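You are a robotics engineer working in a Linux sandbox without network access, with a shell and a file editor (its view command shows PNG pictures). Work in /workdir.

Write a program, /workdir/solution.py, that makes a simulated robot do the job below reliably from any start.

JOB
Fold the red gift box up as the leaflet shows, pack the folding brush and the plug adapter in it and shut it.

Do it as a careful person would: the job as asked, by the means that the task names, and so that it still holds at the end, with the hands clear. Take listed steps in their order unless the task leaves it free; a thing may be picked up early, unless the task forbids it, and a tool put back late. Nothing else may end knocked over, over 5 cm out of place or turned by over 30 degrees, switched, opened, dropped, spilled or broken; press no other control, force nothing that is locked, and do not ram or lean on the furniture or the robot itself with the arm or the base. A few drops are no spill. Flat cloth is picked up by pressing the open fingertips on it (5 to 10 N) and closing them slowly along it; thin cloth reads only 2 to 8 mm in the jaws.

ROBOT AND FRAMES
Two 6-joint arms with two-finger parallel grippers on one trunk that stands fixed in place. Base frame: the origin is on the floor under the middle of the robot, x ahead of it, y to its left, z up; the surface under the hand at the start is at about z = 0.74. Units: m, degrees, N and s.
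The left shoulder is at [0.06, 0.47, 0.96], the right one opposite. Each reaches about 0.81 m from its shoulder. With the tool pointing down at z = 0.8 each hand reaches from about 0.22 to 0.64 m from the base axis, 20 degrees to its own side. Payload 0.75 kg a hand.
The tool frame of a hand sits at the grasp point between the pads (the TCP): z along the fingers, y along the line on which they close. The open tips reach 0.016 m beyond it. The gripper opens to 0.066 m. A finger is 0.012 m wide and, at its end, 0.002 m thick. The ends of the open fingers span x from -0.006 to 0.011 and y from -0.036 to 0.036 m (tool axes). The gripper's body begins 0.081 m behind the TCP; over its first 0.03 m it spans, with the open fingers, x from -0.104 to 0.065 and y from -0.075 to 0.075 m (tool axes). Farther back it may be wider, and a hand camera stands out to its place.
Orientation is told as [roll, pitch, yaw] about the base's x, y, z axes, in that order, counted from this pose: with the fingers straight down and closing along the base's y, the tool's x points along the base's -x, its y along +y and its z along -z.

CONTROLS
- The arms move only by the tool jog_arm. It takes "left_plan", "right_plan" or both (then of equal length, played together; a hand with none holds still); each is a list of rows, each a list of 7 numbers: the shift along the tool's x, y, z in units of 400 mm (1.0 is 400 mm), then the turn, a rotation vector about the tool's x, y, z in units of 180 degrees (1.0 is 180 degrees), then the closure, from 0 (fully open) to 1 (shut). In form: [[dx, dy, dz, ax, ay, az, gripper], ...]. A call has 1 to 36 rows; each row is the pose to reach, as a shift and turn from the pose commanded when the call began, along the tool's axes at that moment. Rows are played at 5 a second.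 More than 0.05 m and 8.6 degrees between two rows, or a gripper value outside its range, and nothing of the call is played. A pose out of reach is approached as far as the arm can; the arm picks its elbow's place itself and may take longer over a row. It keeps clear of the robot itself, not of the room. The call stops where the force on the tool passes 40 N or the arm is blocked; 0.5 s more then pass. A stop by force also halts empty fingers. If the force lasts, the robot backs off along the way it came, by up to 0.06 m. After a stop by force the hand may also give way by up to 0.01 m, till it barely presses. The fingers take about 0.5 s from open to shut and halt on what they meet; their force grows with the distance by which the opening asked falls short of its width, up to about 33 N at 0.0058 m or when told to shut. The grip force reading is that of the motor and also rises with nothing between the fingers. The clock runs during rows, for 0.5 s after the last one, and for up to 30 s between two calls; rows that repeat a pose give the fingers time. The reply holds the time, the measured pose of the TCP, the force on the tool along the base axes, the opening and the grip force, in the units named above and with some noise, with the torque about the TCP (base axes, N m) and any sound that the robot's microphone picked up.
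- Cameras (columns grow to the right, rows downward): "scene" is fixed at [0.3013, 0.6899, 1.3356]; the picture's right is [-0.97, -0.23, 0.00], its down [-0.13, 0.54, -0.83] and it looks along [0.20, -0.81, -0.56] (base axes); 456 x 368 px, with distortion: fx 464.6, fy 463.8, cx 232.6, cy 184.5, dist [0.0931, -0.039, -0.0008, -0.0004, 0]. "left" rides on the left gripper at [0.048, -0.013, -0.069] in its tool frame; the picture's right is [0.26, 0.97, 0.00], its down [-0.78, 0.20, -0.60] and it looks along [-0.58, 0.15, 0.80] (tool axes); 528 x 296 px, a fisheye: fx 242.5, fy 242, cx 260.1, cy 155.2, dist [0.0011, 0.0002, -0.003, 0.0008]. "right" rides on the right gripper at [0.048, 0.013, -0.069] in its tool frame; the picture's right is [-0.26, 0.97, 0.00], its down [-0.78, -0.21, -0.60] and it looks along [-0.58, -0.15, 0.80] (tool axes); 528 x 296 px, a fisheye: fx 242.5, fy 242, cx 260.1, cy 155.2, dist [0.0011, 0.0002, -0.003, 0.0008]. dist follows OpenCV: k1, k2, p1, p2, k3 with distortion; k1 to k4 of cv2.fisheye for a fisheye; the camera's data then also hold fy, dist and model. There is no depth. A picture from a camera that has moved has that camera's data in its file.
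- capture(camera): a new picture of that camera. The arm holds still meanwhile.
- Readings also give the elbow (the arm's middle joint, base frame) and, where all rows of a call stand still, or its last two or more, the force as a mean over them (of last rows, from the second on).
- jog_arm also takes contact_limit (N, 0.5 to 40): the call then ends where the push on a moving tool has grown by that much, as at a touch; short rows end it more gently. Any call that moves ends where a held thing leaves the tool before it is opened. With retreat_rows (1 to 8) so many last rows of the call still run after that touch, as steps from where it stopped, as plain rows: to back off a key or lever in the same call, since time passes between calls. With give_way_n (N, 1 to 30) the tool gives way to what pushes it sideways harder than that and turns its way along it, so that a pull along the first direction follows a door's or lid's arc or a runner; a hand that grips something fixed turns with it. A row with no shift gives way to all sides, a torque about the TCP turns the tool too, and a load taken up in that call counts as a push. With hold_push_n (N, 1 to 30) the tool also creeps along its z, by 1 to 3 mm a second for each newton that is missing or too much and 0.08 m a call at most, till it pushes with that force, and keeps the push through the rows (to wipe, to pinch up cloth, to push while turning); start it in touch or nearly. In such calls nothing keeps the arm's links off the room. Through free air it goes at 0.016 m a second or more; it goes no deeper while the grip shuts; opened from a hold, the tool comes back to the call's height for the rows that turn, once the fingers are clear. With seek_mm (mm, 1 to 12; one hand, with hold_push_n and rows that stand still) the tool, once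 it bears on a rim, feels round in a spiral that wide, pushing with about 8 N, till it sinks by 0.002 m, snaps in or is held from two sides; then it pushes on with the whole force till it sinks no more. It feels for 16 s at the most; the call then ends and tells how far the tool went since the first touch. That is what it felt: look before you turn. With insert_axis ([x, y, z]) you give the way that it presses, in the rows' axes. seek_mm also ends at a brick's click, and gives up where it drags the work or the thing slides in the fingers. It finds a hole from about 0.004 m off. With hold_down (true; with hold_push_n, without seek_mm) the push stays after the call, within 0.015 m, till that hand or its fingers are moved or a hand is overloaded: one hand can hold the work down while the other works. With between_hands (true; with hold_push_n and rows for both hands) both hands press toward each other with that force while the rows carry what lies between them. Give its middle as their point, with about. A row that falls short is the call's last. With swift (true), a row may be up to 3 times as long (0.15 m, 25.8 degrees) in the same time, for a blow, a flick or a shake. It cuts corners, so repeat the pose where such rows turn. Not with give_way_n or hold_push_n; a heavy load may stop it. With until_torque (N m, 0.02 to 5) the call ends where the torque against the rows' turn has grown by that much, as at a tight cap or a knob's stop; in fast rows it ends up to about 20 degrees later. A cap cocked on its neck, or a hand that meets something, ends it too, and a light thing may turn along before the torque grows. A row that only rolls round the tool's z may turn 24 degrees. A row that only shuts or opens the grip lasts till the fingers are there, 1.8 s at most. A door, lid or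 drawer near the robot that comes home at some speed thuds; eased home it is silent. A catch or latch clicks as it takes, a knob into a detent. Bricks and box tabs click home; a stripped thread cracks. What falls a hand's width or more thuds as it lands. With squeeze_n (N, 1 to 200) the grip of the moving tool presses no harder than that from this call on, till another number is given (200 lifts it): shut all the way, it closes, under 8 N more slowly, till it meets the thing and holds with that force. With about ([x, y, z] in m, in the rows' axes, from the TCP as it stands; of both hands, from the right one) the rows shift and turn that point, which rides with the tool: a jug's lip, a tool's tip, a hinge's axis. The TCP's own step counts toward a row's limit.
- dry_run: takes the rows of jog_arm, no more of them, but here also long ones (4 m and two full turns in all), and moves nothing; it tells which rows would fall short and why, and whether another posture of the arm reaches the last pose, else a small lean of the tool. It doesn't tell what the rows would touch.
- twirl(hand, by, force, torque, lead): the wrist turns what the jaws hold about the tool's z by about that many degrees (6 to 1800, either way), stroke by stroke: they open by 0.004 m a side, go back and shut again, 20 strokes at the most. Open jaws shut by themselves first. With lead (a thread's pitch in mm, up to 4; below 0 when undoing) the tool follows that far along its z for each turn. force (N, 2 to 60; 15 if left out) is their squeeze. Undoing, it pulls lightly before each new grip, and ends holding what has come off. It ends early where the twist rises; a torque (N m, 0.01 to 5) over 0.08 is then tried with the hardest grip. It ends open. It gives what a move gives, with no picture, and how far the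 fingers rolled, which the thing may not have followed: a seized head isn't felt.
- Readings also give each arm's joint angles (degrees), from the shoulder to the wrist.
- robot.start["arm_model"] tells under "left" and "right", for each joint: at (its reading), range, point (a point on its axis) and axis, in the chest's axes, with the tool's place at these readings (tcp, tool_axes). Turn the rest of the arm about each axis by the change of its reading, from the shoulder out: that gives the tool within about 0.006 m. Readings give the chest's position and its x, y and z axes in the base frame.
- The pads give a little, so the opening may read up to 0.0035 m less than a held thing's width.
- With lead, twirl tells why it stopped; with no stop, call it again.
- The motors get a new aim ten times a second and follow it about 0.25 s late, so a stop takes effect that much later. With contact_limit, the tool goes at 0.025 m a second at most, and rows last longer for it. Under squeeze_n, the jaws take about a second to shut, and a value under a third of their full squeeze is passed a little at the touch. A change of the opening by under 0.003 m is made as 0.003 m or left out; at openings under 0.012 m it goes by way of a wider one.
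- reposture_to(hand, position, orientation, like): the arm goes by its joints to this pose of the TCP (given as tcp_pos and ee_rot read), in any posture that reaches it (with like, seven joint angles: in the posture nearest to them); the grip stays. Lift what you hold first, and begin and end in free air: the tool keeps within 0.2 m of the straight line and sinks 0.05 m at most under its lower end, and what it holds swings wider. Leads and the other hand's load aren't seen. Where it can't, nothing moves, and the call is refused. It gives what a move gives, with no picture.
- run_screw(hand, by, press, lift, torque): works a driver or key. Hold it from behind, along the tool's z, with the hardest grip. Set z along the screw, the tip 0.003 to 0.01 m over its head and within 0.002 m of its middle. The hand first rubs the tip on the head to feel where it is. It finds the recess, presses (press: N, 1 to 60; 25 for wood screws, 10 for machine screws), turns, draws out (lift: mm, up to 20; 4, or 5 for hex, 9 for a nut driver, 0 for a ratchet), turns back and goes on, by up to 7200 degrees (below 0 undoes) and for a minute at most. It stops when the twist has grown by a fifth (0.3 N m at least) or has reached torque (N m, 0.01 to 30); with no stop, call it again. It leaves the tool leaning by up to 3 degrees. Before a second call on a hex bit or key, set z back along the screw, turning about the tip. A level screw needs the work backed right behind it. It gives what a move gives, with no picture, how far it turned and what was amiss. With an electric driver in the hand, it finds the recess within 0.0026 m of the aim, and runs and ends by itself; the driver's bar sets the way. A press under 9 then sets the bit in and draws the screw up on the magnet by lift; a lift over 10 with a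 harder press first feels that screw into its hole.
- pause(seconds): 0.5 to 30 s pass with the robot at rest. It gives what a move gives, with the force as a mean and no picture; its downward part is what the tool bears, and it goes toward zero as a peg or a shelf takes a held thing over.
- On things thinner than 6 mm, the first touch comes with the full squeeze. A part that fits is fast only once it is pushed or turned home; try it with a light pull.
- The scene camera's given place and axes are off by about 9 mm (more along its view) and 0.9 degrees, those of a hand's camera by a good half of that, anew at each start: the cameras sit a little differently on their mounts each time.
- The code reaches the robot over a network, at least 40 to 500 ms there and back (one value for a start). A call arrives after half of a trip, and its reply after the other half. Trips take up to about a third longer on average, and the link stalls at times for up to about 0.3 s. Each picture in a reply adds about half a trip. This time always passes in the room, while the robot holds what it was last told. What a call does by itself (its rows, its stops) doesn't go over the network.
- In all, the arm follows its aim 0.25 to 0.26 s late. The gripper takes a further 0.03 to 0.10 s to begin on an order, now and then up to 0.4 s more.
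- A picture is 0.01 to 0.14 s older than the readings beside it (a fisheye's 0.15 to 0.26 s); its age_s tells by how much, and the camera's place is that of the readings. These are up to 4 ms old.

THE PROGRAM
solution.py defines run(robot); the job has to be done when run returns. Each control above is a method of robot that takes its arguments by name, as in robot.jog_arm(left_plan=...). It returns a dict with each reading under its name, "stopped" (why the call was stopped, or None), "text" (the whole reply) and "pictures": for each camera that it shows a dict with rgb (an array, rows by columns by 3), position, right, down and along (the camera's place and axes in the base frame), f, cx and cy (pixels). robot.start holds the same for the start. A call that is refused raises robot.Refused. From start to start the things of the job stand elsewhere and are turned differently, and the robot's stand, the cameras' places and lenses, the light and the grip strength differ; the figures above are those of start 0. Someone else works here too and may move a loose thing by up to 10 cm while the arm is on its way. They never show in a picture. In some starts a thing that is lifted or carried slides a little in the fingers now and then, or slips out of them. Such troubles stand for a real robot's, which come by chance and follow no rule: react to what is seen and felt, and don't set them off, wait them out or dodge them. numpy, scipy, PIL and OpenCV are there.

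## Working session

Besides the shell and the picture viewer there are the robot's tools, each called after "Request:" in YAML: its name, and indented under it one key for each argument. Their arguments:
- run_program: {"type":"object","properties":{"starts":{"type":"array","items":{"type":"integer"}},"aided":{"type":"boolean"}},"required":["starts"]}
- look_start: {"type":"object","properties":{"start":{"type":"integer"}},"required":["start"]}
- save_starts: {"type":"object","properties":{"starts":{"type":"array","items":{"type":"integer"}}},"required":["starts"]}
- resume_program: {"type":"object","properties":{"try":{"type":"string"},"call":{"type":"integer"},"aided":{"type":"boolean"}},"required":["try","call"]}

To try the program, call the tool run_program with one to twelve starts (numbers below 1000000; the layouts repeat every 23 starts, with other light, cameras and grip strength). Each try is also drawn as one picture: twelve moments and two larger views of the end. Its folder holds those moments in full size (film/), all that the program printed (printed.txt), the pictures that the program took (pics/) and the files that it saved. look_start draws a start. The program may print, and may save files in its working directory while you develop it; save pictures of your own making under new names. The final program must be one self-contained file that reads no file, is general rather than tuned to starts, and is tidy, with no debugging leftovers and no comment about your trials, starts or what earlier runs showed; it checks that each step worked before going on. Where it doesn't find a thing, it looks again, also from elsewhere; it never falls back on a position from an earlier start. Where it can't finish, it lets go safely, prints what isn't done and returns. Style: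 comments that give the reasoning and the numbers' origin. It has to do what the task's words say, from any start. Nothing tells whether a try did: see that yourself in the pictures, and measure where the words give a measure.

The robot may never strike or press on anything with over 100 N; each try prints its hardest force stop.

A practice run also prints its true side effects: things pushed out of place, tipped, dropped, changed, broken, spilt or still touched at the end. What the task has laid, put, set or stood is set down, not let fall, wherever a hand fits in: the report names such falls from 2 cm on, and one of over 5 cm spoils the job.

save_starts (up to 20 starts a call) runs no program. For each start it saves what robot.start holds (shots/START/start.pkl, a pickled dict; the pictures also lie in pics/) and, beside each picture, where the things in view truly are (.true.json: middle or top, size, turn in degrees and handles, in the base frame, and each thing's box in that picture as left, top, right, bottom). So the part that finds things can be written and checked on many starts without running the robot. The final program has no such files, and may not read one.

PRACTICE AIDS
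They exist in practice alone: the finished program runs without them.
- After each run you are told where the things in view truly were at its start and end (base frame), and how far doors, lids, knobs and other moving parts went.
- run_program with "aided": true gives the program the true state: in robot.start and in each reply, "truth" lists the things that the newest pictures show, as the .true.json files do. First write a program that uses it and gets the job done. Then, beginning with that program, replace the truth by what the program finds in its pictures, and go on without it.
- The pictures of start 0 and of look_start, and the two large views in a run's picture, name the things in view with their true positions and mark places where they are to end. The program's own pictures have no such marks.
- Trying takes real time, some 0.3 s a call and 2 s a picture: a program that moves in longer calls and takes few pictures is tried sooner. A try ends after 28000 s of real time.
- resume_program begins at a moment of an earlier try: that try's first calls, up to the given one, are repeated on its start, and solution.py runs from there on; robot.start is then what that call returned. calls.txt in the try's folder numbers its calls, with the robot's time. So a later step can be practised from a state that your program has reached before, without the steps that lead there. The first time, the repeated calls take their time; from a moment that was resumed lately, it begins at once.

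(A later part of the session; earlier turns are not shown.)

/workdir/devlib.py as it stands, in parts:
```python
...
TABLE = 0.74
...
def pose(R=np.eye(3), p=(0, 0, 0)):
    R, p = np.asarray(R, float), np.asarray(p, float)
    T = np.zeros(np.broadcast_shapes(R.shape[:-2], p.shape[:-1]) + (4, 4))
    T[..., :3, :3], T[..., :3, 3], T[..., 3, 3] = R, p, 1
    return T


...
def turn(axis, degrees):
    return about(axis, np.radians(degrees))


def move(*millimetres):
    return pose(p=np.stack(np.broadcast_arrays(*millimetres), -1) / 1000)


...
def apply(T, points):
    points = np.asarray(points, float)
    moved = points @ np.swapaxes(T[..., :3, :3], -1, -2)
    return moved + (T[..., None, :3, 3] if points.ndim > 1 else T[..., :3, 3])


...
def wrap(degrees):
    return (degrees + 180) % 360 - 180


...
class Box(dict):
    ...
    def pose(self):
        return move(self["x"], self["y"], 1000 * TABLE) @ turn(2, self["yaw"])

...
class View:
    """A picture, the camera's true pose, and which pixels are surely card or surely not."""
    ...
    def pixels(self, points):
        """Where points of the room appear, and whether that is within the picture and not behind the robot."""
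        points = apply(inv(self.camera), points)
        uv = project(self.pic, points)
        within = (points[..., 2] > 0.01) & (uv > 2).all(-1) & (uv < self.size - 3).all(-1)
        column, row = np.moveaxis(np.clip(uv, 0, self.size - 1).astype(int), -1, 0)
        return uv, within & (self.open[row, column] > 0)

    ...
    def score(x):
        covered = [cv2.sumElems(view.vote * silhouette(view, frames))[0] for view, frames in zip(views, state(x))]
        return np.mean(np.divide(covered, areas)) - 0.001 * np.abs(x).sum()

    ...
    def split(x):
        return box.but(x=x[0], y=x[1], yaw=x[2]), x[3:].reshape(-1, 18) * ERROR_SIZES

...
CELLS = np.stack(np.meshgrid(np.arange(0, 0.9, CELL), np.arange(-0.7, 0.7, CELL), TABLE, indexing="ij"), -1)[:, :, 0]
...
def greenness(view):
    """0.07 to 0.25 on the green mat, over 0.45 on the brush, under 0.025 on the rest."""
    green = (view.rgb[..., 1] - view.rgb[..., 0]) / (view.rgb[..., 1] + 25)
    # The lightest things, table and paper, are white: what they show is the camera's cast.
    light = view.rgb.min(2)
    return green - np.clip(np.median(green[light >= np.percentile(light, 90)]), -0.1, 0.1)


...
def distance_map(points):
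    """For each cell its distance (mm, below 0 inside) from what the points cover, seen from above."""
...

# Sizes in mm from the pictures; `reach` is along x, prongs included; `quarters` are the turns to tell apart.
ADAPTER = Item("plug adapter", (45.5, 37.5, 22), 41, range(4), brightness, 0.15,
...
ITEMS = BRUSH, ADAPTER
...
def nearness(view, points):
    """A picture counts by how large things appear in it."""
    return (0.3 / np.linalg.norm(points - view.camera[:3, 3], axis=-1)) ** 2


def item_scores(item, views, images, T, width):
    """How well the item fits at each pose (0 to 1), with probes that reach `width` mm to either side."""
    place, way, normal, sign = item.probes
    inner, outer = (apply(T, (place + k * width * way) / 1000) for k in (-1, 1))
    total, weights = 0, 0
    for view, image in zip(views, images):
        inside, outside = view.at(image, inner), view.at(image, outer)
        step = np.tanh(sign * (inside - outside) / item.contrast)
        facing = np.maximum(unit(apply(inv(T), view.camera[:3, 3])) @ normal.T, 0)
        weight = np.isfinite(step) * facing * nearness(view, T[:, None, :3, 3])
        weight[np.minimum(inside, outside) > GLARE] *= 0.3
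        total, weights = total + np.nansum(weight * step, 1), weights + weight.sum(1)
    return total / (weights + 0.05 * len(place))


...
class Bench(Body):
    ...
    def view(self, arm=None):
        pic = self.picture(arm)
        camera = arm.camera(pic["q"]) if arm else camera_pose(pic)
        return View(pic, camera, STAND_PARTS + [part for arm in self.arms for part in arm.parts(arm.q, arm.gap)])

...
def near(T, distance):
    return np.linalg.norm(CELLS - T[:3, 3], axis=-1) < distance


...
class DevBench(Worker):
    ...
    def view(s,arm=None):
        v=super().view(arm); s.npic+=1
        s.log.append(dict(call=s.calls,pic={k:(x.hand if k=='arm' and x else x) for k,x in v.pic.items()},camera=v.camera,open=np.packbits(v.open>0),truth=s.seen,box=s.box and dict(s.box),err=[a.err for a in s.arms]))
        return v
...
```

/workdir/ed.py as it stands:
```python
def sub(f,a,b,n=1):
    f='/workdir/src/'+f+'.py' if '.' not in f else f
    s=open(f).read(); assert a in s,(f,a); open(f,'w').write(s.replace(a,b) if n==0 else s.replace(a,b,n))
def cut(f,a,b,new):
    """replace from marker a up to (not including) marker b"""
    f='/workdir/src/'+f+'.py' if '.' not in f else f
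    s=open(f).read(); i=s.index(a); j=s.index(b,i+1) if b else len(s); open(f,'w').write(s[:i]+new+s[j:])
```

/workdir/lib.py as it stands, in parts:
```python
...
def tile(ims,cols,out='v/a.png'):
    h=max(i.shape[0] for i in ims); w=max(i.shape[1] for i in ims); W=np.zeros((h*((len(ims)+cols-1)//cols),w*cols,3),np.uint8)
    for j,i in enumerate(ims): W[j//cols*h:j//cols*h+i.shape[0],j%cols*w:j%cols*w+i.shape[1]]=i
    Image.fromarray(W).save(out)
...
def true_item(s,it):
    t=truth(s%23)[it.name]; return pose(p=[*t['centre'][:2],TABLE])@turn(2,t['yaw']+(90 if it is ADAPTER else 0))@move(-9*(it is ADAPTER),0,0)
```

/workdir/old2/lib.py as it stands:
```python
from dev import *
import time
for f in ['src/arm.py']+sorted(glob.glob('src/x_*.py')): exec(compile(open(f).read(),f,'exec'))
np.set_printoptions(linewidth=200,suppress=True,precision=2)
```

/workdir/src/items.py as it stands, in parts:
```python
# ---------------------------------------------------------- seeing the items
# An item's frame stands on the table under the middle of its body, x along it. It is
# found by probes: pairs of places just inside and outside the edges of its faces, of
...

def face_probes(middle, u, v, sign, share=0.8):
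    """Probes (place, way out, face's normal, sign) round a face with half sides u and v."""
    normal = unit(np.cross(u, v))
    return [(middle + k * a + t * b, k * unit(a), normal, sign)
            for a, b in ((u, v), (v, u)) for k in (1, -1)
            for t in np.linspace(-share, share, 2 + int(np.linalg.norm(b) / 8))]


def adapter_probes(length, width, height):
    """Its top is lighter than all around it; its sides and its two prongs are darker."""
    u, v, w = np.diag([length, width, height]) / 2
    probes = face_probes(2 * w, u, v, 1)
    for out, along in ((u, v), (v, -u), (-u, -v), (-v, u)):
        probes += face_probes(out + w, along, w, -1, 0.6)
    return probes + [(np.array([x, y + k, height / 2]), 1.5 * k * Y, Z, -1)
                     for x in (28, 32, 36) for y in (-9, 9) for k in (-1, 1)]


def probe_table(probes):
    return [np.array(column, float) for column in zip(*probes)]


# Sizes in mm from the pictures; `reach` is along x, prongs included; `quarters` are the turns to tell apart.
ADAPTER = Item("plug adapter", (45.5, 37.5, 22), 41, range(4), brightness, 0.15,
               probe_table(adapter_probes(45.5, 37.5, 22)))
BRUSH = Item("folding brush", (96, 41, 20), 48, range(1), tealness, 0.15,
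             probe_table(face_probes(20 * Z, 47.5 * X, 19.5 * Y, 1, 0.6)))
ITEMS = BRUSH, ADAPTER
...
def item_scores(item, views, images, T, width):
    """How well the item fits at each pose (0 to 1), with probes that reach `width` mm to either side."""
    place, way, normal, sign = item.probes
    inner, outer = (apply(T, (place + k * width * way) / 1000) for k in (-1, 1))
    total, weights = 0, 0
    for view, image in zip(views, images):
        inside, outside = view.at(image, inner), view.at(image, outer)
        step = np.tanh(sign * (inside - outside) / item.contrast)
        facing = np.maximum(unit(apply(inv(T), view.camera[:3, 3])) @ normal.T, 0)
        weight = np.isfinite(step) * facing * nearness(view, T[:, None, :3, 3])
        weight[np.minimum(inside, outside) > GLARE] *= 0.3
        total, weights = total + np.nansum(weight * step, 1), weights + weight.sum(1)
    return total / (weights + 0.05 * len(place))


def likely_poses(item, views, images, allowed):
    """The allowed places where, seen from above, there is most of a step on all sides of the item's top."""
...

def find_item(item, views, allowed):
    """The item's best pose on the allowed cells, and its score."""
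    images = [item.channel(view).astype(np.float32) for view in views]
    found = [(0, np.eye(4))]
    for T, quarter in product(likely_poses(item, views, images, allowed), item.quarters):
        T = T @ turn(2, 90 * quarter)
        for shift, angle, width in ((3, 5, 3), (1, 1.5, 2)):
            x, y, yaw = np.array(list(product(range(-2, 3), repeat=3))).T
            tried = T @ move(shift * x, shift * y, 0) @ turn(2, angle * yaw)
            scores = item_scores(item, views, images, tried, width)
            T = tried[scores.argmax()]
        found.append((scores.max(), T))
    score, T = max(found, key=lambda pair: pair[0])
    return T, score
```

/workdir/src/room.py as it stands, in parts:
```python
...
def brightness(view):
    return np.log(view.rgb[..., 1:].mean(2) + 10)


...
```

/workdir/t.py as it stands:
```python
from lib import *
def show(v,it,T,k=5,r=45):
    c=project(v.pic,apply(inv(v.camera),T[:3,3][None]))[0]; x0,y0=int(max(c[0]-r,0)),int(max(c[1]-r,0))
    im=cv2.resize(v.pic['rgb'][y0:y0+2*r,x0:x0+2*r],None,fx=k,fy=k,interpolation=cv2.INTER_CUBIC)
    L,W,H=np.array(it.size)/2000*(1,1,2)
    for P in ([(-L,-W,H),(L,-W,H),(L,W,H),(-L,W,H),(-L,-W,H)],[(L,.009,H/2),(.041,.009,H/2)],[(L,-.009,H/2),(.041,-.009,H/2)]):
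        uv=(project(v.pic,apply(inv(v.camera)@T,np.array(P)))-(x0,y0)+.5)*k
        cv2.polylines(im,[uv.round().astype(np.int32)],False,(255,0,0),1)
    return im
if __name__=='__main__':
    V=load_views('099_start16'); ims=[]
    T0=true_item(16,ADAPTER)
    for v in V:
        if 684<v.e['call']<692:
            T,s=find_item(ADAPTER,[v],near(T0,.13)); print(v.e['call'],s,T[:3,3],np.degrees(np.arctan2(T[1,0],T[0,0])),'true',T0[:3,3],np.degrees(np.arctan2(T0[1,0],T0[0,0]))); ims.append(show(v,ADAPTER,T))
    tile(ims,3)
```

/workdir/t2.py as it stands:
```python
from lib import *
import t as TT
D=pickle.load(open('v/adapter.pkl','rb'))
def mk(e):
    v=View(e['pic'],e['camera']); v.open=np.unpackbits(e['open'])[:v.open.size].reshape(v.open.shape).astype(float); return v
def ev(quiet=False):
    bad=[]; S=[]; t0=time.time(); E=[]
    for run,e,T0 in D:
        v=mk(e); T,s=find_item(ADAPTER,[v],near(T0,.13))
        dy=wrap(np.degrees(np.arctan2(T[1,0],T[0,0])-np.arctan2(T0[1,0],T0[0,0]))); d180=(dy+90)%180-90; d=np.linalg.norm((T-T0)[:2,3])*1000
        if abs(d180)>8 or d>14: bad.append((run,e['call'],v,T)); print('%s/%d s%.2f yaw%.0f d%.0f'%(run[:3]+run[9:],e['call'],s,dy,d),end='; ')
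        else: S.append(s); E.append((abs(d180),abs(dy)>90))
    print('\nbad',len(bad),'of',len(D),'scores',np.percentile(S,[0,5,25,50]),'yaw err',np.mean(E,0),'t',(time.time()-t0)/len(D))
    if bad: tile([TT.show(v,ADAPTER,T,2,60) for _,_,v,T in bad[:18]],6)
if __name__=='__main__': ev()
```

View /workdir/v/a.png

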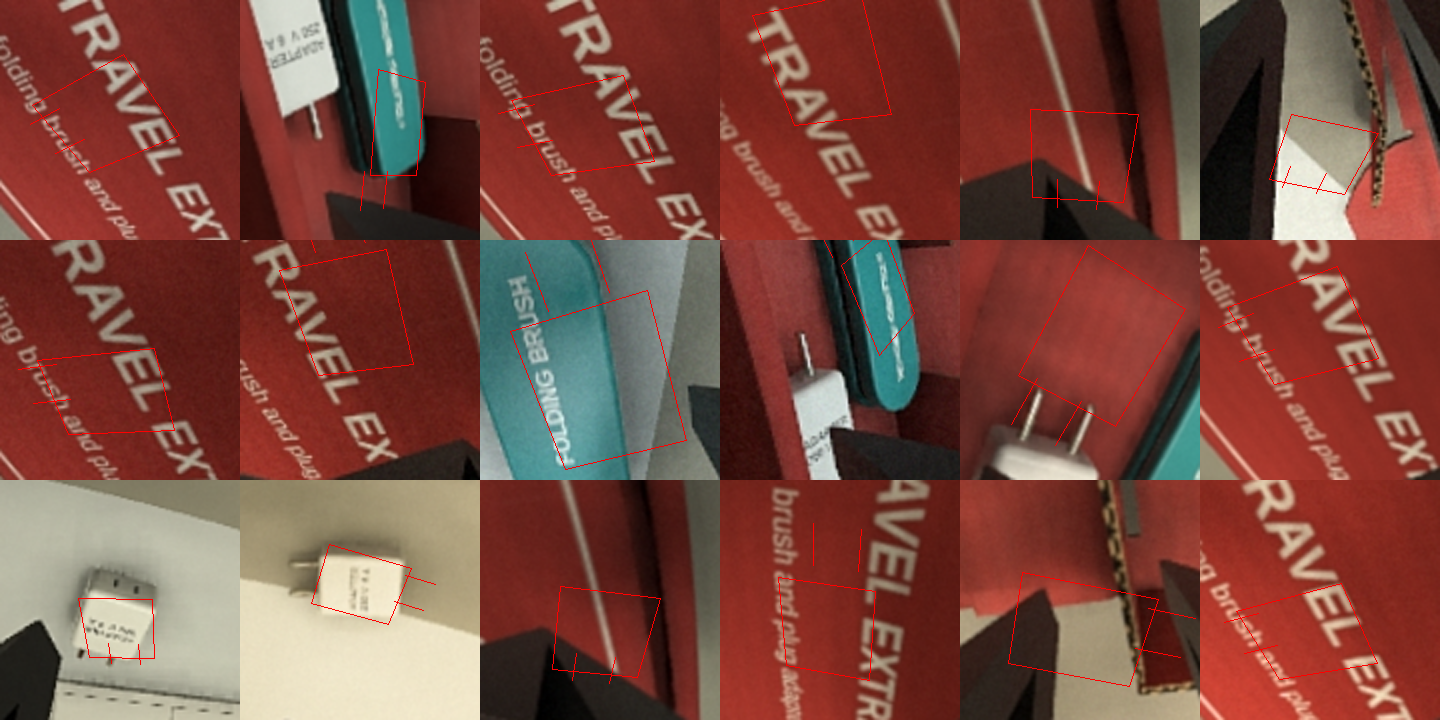

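```bash
cd /workdir && cat > t3.py <<'E'
from t2 import *
import t2,lib
def pale(v): return (v.rgb.min(2)+10)/(v.rgb.max(2)+10)
vis=[];hid=[];P=[]
for d in D:
    v=mk(d[1]); pts=apply(d[2],mm(*np.array([(0,0,22),(12,9,22),(-12,9,22),(12,-9,22),(-12,-9,22)]).T) if 0 else np.array([(0,0,22),(12,9,22),(-12,9,22),(12,-9,22),(-12,-9,22)])/1000)
    p=v.at(pale(v).astype(np.float32),pts[None])[0]; b=v.at(brightness(v).astype(np.float32),pts[None])[0]
    ok=np.all(p>.6) and np.all(b>np.log(70)); (vis if ok else hid).append(d)
    if ok: P.append((np.median(p),np.exp(np.median(b))))
print(len(vis),len(hid),np.percentile(P,[0,5,50],axis=0))
pickle.dump((vis,hid),open('v/adapter2.pkl','wb'))
tile([TT.show(mk(e),ADAPTER,T,1.5,50) for _,e,T in vis[::2]][:32],8)
E
sed -i 's/def show(v,it,T,k=5,r=45)/def show(v,it,T,k=5,r=45)/' t.py; python t3.py; sed -n 15,30p src/room.py
```

```text
72 24 [[  0.78 143.09]
 [  0.81 162.62]
 [  0.91 216.38]]
def brightness(view):
    return np.log(view.rgb[..., 1:].mean(2) + 10)


def greenness(view):
    """0.07 to 0.25 on the green mat, over 0.45 on the brush, under 0.025 on the rest."""
    green = (view.rgb[..., 1] - view.rgb[..., 0]) / (view.rgb[..., 1] + 25)
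    # The lightest things, table and paper, are white: what they show is the camera's cast.
    light = view.rgb.min(2)
    return green - np.clip(np.median(green[light >= np.percentile(light, 90)]), -0.1, 0.1)


def table_edge(views, box):
    """y of the table's right edge: the sharpest straight fall in brightness on that side of the box."""
    light = np.array([view.at(brightness(view), CELLS) for view in views])
    falls = mean_seen(light[:, :, 2:] - light[:, :, :-2], 0.3)[int(0.25 / CELL):int(0.72 / CELL)]
```

View /workdir/v/a.png

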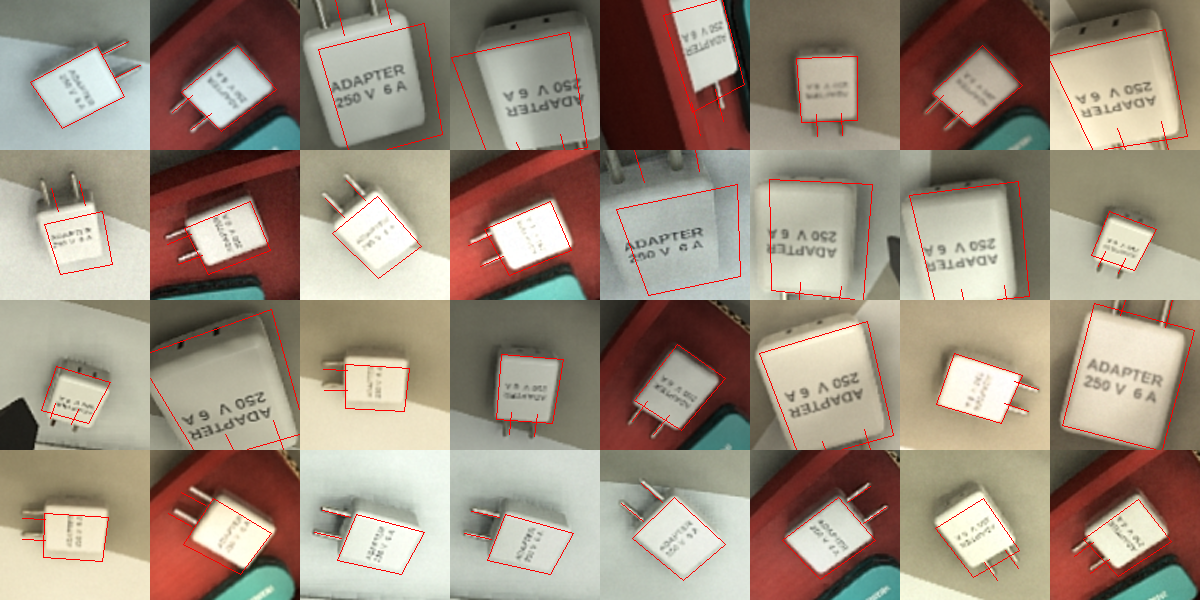

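```bash
cd /workdir && cp src/items.py old2/items_v1.py && python - <<'E'
from ed import *
cut('items','# An item\'s frame','def face_probes','''# An item's frame stands on the table under the middle of its body, x along it. It is found by
# its colour and by probes: pairs of places on either side of an edge, of which the inner one
# must be lighter or greener (sign 1), darker (-1) or just different (0).

GLARE = np.log(255)               # brightness of an overexposed patch, which hides edges
Item = namedtuple("Item", "name size reach quarters channel contrast coloured probes")


def tealness(view):
    return np.maximum(greenness(view) - 0.2, 0)


def paleness(view):
    """The weakest colour's share of the strongest: over 0.75 on white in any cast, under 0.5 on card and brush."""
    return (view.rgb.min(2) + 10) / (view.rgb.max(2) + 10)


''')
cut('items','def adapter_probes','def probe_table','''def adapter_probes(length, width, height):
    """Its top is lighter than all around it. Prongs and two lines of print tell which way it lies."""
    u, v, w = np.diag([length, width, height]) / 2
    probes = 2 * face_probes(2 * w, u, v, 1)
    for out, along in ((u, v), (v, -u), (-u, -v), (-v, u)):
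        probes += face_probes(out + w, along, w, 0, 0.6)
    probes += [(np.array([x, y + 2 * k, height / 2]), k * Y, Z, 0) for x in (29, 33, 37) for y in (-9, 9) for k in (-1, 1)]
    return probes + [(np.array([k * TX, y, height]), k * TW * X, Z, -TS) for y in range(-12, 13, 3) for k in (-1, 1)]


TX, TW, TS = 7, 1.5, 2
''')
sub('items','range(4), brightness, 0.15,\n','range(4), brightness, 0.15, lambda view: paleness(view) > 0.6,\n')
sub('items','range(1), tealness, 0.15,\n','range(1), tealness, 0.15, lambda view: tealness(view) > 0.1,\n')
sub('items','''        step = np.tanh(sign * (inside - outside) / item.contrast)
''','''        step = np.tanh(np.where(sign, sign * (inside - outside), np.abs(inside - outside)) / item.contrast)
''')
cut('items','def find_item','    score, T = max','''def find_item(item, views, allowed):
    """The item's best pose on the allowed cells, and its score."""
    images, colours = ([np.float32(measure(view)) for view in views] for measure in (item.channel, item.coloured))
    x, y, yaw = np.array(list(product(range(-2, 3), repeat=3))).T
    found = [(0, np.eye(4))]
    for T, quarter in product(likely_poses(item, views, images, allowed), item.quarters):
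        T = T @ turn(2, 90 * quarter)
        for shift, angle, width in ((3, 10, 3), (1.5, 4, 2.5), (0.7, 1.5, 2)):
            tried = T @ move(shift * x, shift * y, 0) @ turn(2, angle * yaw)
            scores = item_scores(item, views, images, tried, width)
            T = tried[scores.argmax()]
        top = apply(T, np.c_[x * item.size[0] / 6, y * item.size[1] / 6, 0 * x + item.size[2]][None, ::5] / 1000)
        shares = np.array([view.at(colour, top) for view, colour in zip(views, colours)])
        found.append((scores.max() * min(1.5 * np.nansum(shares) / (np.isfinite(shares).sum() + 1), 1), T))
''')
E
cat > t2.py <<'E'
from lib import *
import lib, t as TT
vis,hid=pickle.load(open('v/adapter2.pkl','rb'))
def mk(e):
    v=View(e['pic'],e['camera']); v.open=np.unpackbits(e['open'])[:v.open.size].reshape(v.open.shape).astype(float); return v
VV=[mk(e) for _,e,_ in vis]; HV=[mk(e) for _,e,_ in hid]
def yaw(T): return np.degrees(np.arctan2(T[1,0],T[0,0]))
def ev(it,tag=''):
    bad=[]; S=[]; t0=time.time(); E=[]; M=[]
    for (run,e,T0),v in zip(vis,VV):
        T,s=find_item(it,[v],near(T0,.13)); dy=wrap(yaw(T)-yaw(T0)); d180=(dy+90)%180-90; d=np.linalg.norm((T-T0)[:2,3])*1000
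        if abs(d180)>8 or d>14: bad.append((run,e['call'],v,T)); print('%s/%d s%.2f yaw%.0f d%.0f'%(run[:3]+run[9:],e['call'],s,dy,d),end='; ')
        else:
            S.append(s); E.append((abs(d180),abs(dy)>90,d))
            x,y,a=np.array(list(product(range(-3,4),repeat=3))).T; im=[np.float32(brightness(v))]
            M.append(s-max(item_scores(it,[v],im,T@turn(2,q)@move(1.5*x,1.5*y,0)@turn(2,4*a),2).max() for q in(90,-90)))
    F=[find_item(it,[v],near(T0,.13))[1] for (_,_,T0),v in zip(hid,HV)]
    print('\n',tag,'bad',len(bad),'scores',np.percentile(S,[0,5,25,50]),'margin90',np.percentile(M,[0,5,50]),'err',np.mean(E,0),'false',np.sort(F)[-5:],'t %.2f'%((time.time()-t0)/96))
    return bad
if __name__=='__main__':
    for lib.TX,lib.TW,lib.TS in ((7,1.5,2),(6,1.2,2),(8,1.5,2),(7,1.5,4),(7,1.5,1e-6)):
        ev(ADAPTER._replace(probes=probe_table(adapter_probes(45.5,37.5,22))),(lib.TX,lib.TW,lib.TS))
E
python t2.py
```

```text
0894/773 s0.60 yaw13 d8; 
 (7, 1.5, 2) bad 1 scores [0.63 0.7  0.75 0.82] margin90 [0.19 0.36 0.45] err [1.24 0.01 4.53] false [0.61 0.65 0.74 0.79 0.81] t 0.19
0894/773 s0.60 yaw13 d7; 
 (6, 1.2, 2) bad 1 scores [0.63 0.7  0.75 0.82] margin90 [0.19 0.37 0.45] err [1.38 0.01 4.54] false [0.59 0.66 0.74 0.8  0.82] t 0.18
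0894/773 s0.58 yaw13 d8; 
 (8, 1.5, 2) bad 1 scores [0.63 0.65 0.71 0.79] margin90 [0.19 0.3  0.43] err [1.06 0.01 4.58] false [0.61 0.65 0.73 0.76 0.78] t 0.18
0894/773 s0.64 yaw13 d8; 
 (7, 1.5, 4) bad 1 scores [0.64 0.71 0.76 0.84] margin90 [0.2  0.35 0.46] err [1.54 0.01 4.57] false [0.64 0.64 0.75 0.8  0.83] t 0.20
0894/753 s0.71 yaw20 d57; 0894/773 s0.41 yaw52 d4; 
 (7, 1.5, 1e-06) bad 2 scores [0.45 0.49 0.56 0.62] margin90 [0.15 0.18 0.27] err [1.36 0.03 4.63] false [0.6  0.61 0.63 0.65 0.67] t 0.20
```

```bash
cd /workdir && cat > t3.py <<'E'
from t2 import *
for (run,e,T0),v in zip(hid,HV):
    T,s=find_item(ADAPTER,[v],near(T0,.13))
    if s>.3: print('%s/%d s%.2f yaw%.0f d%.0f'%(run,e['call'],s,wrap(yaw(T)-yaw(T0)),np.linalg.norm((T-T0)[:2,3])*1000),end='; ')
print('\nabsent, close views:')
for it in ITEMS:
    F=[]
    for (run,e,T0),v in zip(vis,VV):
        t=[t for t in e['truth'] if t['name']==it.name]; C=pose(p=[*t[0]['centre'][:2],TABLE]) if t else move(0,0,0)
        F.append(find_item(it,[v],near(T0,.15)&~near(C,.045 if it is ADAPTER else .075))[1])
    print(it.name,np.sort(F)[-8:])
import devlib
print('survey')
for run in sorted(glob.glob('runs/089_*')+glob.glob('runs/094_*')+glob.glob('runs/099_*')):
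    ck=glob.glob(run+'/ck_s0_*')[0]; n=int(ck.split('_')[-1][:-4]); r=pickle.load(open(ck,'rb')); L=[e for e in pickle.load(open(run+'/log.pkl','rb')) if e['call']<=n][-8:]
    V=[mk(e) for e in L]; x,y,_=np.moveaxis(CELLS,-1,0); al=(x>.15)&(x<.73)&(y>r.edge)&(distance_map(r.standing)>12); print(run[5:],end=' ')
    for it in ITEMS:
        T0=true_item(int(run.split('start')[1]),it); T,s=find_item(it,V,al); s2=find_item(it,V,al&~near(T0,.045 if it is ADAPTER else .075))[1]
        print('%.2f/%.2f y%.0f d%.0f'%(s,s2,(yaw(T)-yaw(T0)+90)%180-90,np.linalg.norm((T-T0)[:2,3])*1000),end=' | ')
    print()
E
python t3.py
```

```text
089_start7/378 s0.45 yaw6 d40; 094_start13/703 s0.46 yaw30 d117; 094_start13/756 s0.50 yaw-50 d9; 094_start13/781 s0.43 yaw-140 d17; 094_start17/652 s0.74 yaw1 d3; 099_start0/439 s0.65 yaw-176 d88; 099_start16/687 s0.79 yaw1 d6; 099_start16/690 s0.81 yaw-2 d7; 099_start16/763 s0.54 yaw-108 d101; 099_start22/769 s0.61 yaw2 d16; 
absent, close views:
folding brush [0.06 0.07 0.07 0.08 0.08 0.11 0.12 0.4 ]
plug adapter [0.53 0.55 0.56 0.57 0.58 0.59 0.6  0.71]
survey
089_start11 0.73/0.04 y0 d2 | 0.71/0.47 y0 d0 | 
089_start4 0.65/0.04 y2 d8 | 0.81/0.43 y-2 d7 | 
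089_start5 0.70/0.04 y-1 d1 | 0.76/0.54 y-0 d0 | 
089_start6 0.68/0.03 y-1 d1 | 0.71/0.40 y0 d1 | 
089_start7 0.63/0.04 y-1 d10 | 0.78/0.54 y0 d8 | 
089_start9 0.76/0.03 y-2 d5 | 0.70/0.54 y2 d4 | 
094_start13 0.67/0.02 y1 d9 | 0.71/0.48 y-0 d7 | 
094_start14 0.74/0.03 y-0 d5 | 0.69/0.44 y1 d7 | 
094_start15 0.71/0.02 y2 d3 | 0.72/0.41 y1 d6 | 
094_start16 0.75/0.02 y-1 d8 | 0.77/0.43 y2 d6 | 
094_start17 0.69/0.03 y-2 d1 | 0.72/0.40 y-2 d3 | 
094_start18 0.71/0.03 y-0 d5 | 0.79/0.39 y-0 d2 | 
099_start0 0.71/0.01 y1 d3 | 0.80/0.43 y-2 d1 | 
099_start16 0.79/0.09 y-1 d8 | 0.78/0.39 y2 d6 | 
099_start19 0.83/0.04 y-0 d5 | 0.61/0.35 y3 d3 | 
099_start20 0.73/0.02 y-1 d7 | 0.86/0.47 y-1 d5 | 
099_start21 0.75/0.05 y0 d4 | 0.79/0.53 y3 d4 | 
099_start22 0.64/0.07 y1 d11 | 0.67/0.51 y2 d11 | 
```

```bash
cd /workdir && cat > t3.py <<'E'
from t2 import *
import devlib
P=adapter_probes(45.5,37.5,22); n=len(face_probes(22*Z,45.5/2*X,37.5/2*Y,1))
G=[P[:n],P[2*n:-30],P[-30:-18],P[-18:]]; print([len(g) for g in G])
def groups(V,T):
    im=[np.float32(brightness(v)) for v in V]
    return [item_scores(ADAPTER._replace(probes=probe_table(g)),V,im,T[None],2)[0] for g in G]
A=[];B=[]
for (run,e,T0),v in zip(vis,VV):
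    T,s=find_item(ADAPTER,[v],near(T0,.13)); A.append([s]+groups([v],T))
    T,s=find_item(ADAPTER,[v],near(T0,.15)&~near(T0,.06)); B.append([s]+groups([v],T))
for (run,e,T0),v in zip(hid,HV):
    T,s=find_item(ADAPTER,[v],near(T0,.15)&~near(T0,.06)); B.append([s]+groups([v],T))
C=[];Dd=[]
for run in sorted(glob.glob('runs/089_*')+glob.glob('runs/094_*')+glob.glob('runs/099_*')):
    ck=glob.glob(run+'/ck_s0_*')[0]; n=int(ck.split('_')[-1][:-4]); r=pickle.load(open(ck,'rb')); L=[e for e in pickle.load(open(run+'/log.pkl','rb')) if e['call']<=n][-8:]
    V=[mk(e) for e in L]; x,y,_=np.moveaxis(CELLS,-1,0); al=(x>.15)&(x<.73)&(y>r.edge)&(distance_map(r.standing)>12); T0=true_item(int(run.split('start')[1]),ADAPTER)
    T,s=find_item(ADAPTER,V,al); C.append([s]+groups(V,T)); T,s=find_item(ADAPTER,V,al&~near(T0,.06)); Dd.append([s]+groups(V,T))
A,B,C,Dd=map(np.array,(A,B,C,Dd))
print('true close',np.percentile(A,[0,5,50],axis=0),'\nfalse close',B[np.argsort(-B[:,0])[:8]],'\ntrue survey',np.percentile(C,[0,10,50],axis=0),'\nfalse survey',Dd[np.argsort(-Dd[:,0])[:5]],sep='\n')
E
python t3.py
```

```text
[16, 56, 12, 18]
true close
[[0.6 0.5 0.1 0.5 0.1]
 [0.7 0.7 0.3 0.6 0.7]
 [0.8 0.9 0.5 0.9 0.9]]

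false close
[[0.7 0.9 0.1 0.8 0. ]
 [0.7 0.7 0.6 0.  0. ]
 [0.6 0.7 0.3 0.9 0. ]
 [0.6 0.5 0.2 0.8 0. ]
 [0.6 0.7 0.4 0.  0. ]
 [0.6 0.5 0.1 0.8 0. ]
 [0.6 0.9 0.5 0.  0.2]
 [0.6 0.6 0.4 0.6 0.7]]

true survey
[[0.6 0.6 0.5 0.6 0.6]
 [0.7 0.7 0.5 0.6 0.7]
 [0.7 0.8 0.6 0.7 0.8]]

false survey
[[0.5 0.6 0.4 0.6 0.7]
 [0.5 0.7 0.2 0.6 0.7]
 [0.5 0.6 0.4 0.6 0.7]
 [0.5 0.5 0.4 0.6 0.7]
 [0.5 0.5 0.4 0.6 0.7]]
```

```bash
cd /workdir && python - <<'E'
from ed import *
cut('items','def adapter_probes','# Sizes in mm','''def adapter_probes(length, width, height):
    """Its top is lighter than all around it. Its prongs and two lines of print tell which way it lies."""
    u, v, w = np.diag([length, width, height]) / 2
    return (face_probes(2 * w, u, v, 1),
            [probe for out, along in ((u, v), (v, -u), (-u, -v), (-v, u)) for probe in face_probes(out + w, along, w, 0, 0.6)],
            [(w + (x, y + 2 * k, 0), k * Y, Z, 0) for x in (29, 33, 37) for y in (-9, 9) for k in (-1, 1)],
            [(2 * w + (7 * k, y, 0), 1.5 * k * X, Z, -2) for y in range(-12, 13, 3) for k in (-1, 1)])


def probe_table(*groups):
    """The probes' columns, and which of them belong to each group."""
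    numbers = np.repeat(range(len(groups)), [len(group) for group in groups])
    return [np.array(column, float) for column in zip(*sum(groups, []))] + [np.eye(len(groups))[numbers]]


''')
sub('items','probe_table(adapter_probes(','probe_table(*adapter_probes(')
sub('items','place, way, normal, sign = item.probes','place, way, normal, sign, groups = item.probes')
sub('items','''        total, weights = total + np.nansum(weight * step, 1), weights + weight.sum(1)
    return total / (weights + 0.05 * len(place))''','''        total, weights = total + np.nan_to_num(weight * step), weights + weight
    # Every group of probes has to fit, so they are joined by their geometric mean.
    return np.exp(np.log(np.maximum(total @ groups / ((weights + 0.05) @ groups), 0.02)).mean(1))''')
E
cat > t3.py <<'E'
from t2 import *
import devlib
P=adapter_probes(45.5,37.5,22)
for name,it in (('4',ADAPTER),('3',ADAPTER._replace(probes=probe_table(P[0],P[2],P[3])))):
  ev(it,name); A=[];B=[];C=[];ims=[]
  for (run,e,T0),v in zip(vis+hid,VV+HV): B.append(find_item(it,[v],near(T0,.15)&~near(T0,.06))[1])
  for run in sorted(glob.glob('runs/089_*')+glob.glob('runs/094_*')+glob.glob('runs/099_*')):
    ck=glob.glob(run+'/ck_s0_*')[0]; n=int(ck.split('_')[-1][:-4]); r=pickle.load(open(ck,'rb')); L=[e for e in pickle.load(open(run+'/log.pkl','rb')) if e['call']<=n][-8:]
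    V=[mk(e) for e in L]; x,y,_=np.moveaxis(CELLS,-1,0); al=(x>.15)&(x<.73)&(y>r.edge)&(distance_map(r.standing)>12); T0=true_item(int(run.split('start')[1]),ADAPTER)
    T,s=find_item(it,V,al); T2,s2=find_item(it,V,al&~near(T0,.06)); C.append((s,s2))
    if s2>.45:
        W=[v for v in V if v.pixels(T2[None,:3,3])[1][0]]
        if W: ims.append(TT.show(max(W,key=lambda v:nearness(v,T2[:3,3])),it,T2,2,45))
  print('absent close',np.sort(B)[-6:].round(2).tolist(),'survey',np.array(C).T.round(2).tolist())
if ims: tile(ims[:6],6)
E
python t3.py
```

```text
0894/773 s0.56 yaw13 d8; 
 4 bad 1 scores [0.4 0.6 0.7 0.7] margin90 [0.2 0.3 0.4] err [1.3 0.  4.6] false [0.5 0.5 0.7 0.7 0.7] t 0.16
absent close [0.46, 0.46, 0.48, 0.52, 0.55, 0.57] survey [[0.71, 0.76, 0.7, 0.7, 0.78, 0.69, 0.7, 0.69, 0.7, 0.74, 0.7, 0.75, 0.72, 0.75, 0.62, 0.81, 0.74, 0.66], [0.47, 0.39, 0.5, 0.38, 0.55, 0.56, 0.48, 0.45, 0.38, 0.45, 0.39, 0.39, 0.46, 0.39, 0.3, 0.49, 0.54, 0.52]]
0894/773 s0.68 yaw13 d8; 
 3 bad 1 scores [0.4 0.7 0.8 0.9] margin90 [0.3 0.4 0.6] err [1.5 0.  4.6] false [0.5 0.6 0.8 0.8 0.9] t 0.10
absent close [0.53, 0.56, 0.6, 0.6, 0.61, 0.62] survey [[0.74, 0.85, 0.8, 0.76, 0.83, 0.74, 0.74, 0.68, 0.76, 0.82, 0.78, 0.81, 0.81, 0.82, 0.63, 0.88, 0.83, 0.7], [0.54, 0.41, 0.68, 0.39, 0.61, 0.62, 0.54, 0.5, 0.39, 0.47, 0.43, 0.4, 0.48, 0.38, 0.31, 0.52, 0.6, 0.59]]
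```

View /workdir/v/a.png

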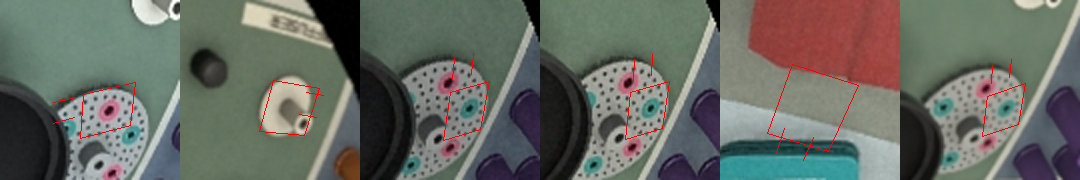

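```bash
cd /workdir && cat src/room.py | sed -n 1,14p; sed -n 36,75p src/room.py; cat > t3.py <<'E'
from t2 import *
import devlib
it=ADAPTER
for run in sorted(glob.glob('runs/089_*')+glob.glob('runs/094_*')+glob.glob('runs/099_*')):
    ck=glob.glob(run+'/ck_s0_*')[0]; n=int(ck.split('_')[-1][:-4]); r=pickle.load(open(ck,'rb')); L=[e for e in pickle.load(open(run+'/log.pkl','rb')) if e['call']<=n][-8:]
    V=[mk(e) for e in L]; x,y,_=np.moveaxis(CELLS,-1,0); al=(x>.15)&(x<.73)&(y>r.edge)&(distance_map(r.standing)>12); T0=true_item(int(run.split('start')[1]),ADAPTER)
    T2,s2=find_item(it,V,al&~near(T0,.06))
    if s2>.44: print('%.2f %.0f,%.0f/%.0f'%(s2,T2[0,3]*1000,T2[1,3]*1000,(T2[1,3]-r.edge)*1000),end='; ')
E
python t3.py
```

```text
# ---------------------------------------------------------------- the room

# The table seen from above, in cells of 4 mm.
CELL = 0.004
CELLS = np.stack(np.meshgrid(np.arange(0, 0.9, CELL), np.arange(-0.7, 0.7, CELL), TABLE, indexing="ij"), -1)[:, :, 0]


def mean_seen(values, extra=1e-6):
    """Mean over the views that saw something; `extra` more views are taken to have seen nothing there."""
    return np.nansum(values, 0) / (np.isfinite(values).sum(0) + extra)


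    """Heights of what stands on the green mat next door: its cells that no picture shows green."""
    green = np.array([view.at(greenness(view), CELLS) for view in views])
    card = mean_seen([view.at(view.vote, CELLS) for view in views]) > 0.3
    mat = (green > 0.047) & (green < 0.35)
    mostly = mean_seen(np.where(np.isfinite(green), mat, np.nan)) > 0.5
    count, _, boxes, _ = cv2.connectedComponentsWithStats(cv2.morphologyEx(mostly.astype(np.uint8), cv2.MORPH_OPEN,
                                                                           np.ones((3, 3))))
    heights = np.zeros(CELLS.shape[:2])
    boxes = boxes[1:][boxes[1:, 4] * CELL ** 2 > 0.004]
    if len(boxes):
        column, row = boxes[:, :2].min(0) + 3
        # The pegs along its side are under 0.055 m high; farther in stands a bowl of 0.11 m.
        heights[row:, column:] = 0.055
        heights[row + 15:, column + 32:] = 0.12
        bare = (mat.sum(0) >= 2) | mostly | card
        heights *= cv2.morphologyEx(np.uint8(~bare), cv2.MORPH_OPEN, np.ones((3, 3))) | (heights > 0.1)
    return heights


def cells_of(points):
    index = ((points[..., :2] - CELLS[0, 0, :2]) / CELL + 0.5).astype(int)
    return tuple(np.moveaxis(np.clip(index, 0, np.subtract(CELLS.shape[:2], 1)), -1, 0))


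def distance_map(points):
    """For each cell its distance (mm, below 0 inside) from what the points cover, seen from above."""
    taken = np.zeros(CELLS.shape[:2], np.uint8)
    taken[cells_of(points)] = 1
    taken = cv2.morphologyEx(taken, cv2.MORPH_CLOSE, np.ones((5, 5)))
    outside, inside = (cv2.distanceTransform(mask, cv2.DIST_L2, 5) for mask in (1 - taken, taken))
    return 1000 * CELL * (outside - np.maximum(inside - 1, 0))


def standing_points(heights):
    """Points on the tops of what stands within the arms' reach: 12 mm apart, and all along the rims."""
    heights = cv2.dilate(heights, np.ones((5, 5)))      # blur in the pictures takes some 8 mm off the rims
    keep = heights > cv2.erode(heights, np.ones((3, 3)))
    keep[::3, ::3] = True
    tops = (CELLS + heights[..., None] * Z)[keep & (heights > 0)]
    return tops[(tops[:, 0] < 0.8) & (np.abs(tops[:, 1]) < 0.55)]
0.47 563,561/861; 0.50 515,572/872; 0.55 582,581/889; 0.56 578,589/893; 0.48 547,-179/177; 0.45 678,570/866; 0.45 590,566/918; 0.46 594,568/920; 0.49 623,634/890; 0.54 582,587/891; 0.52 596,616/856; 
```

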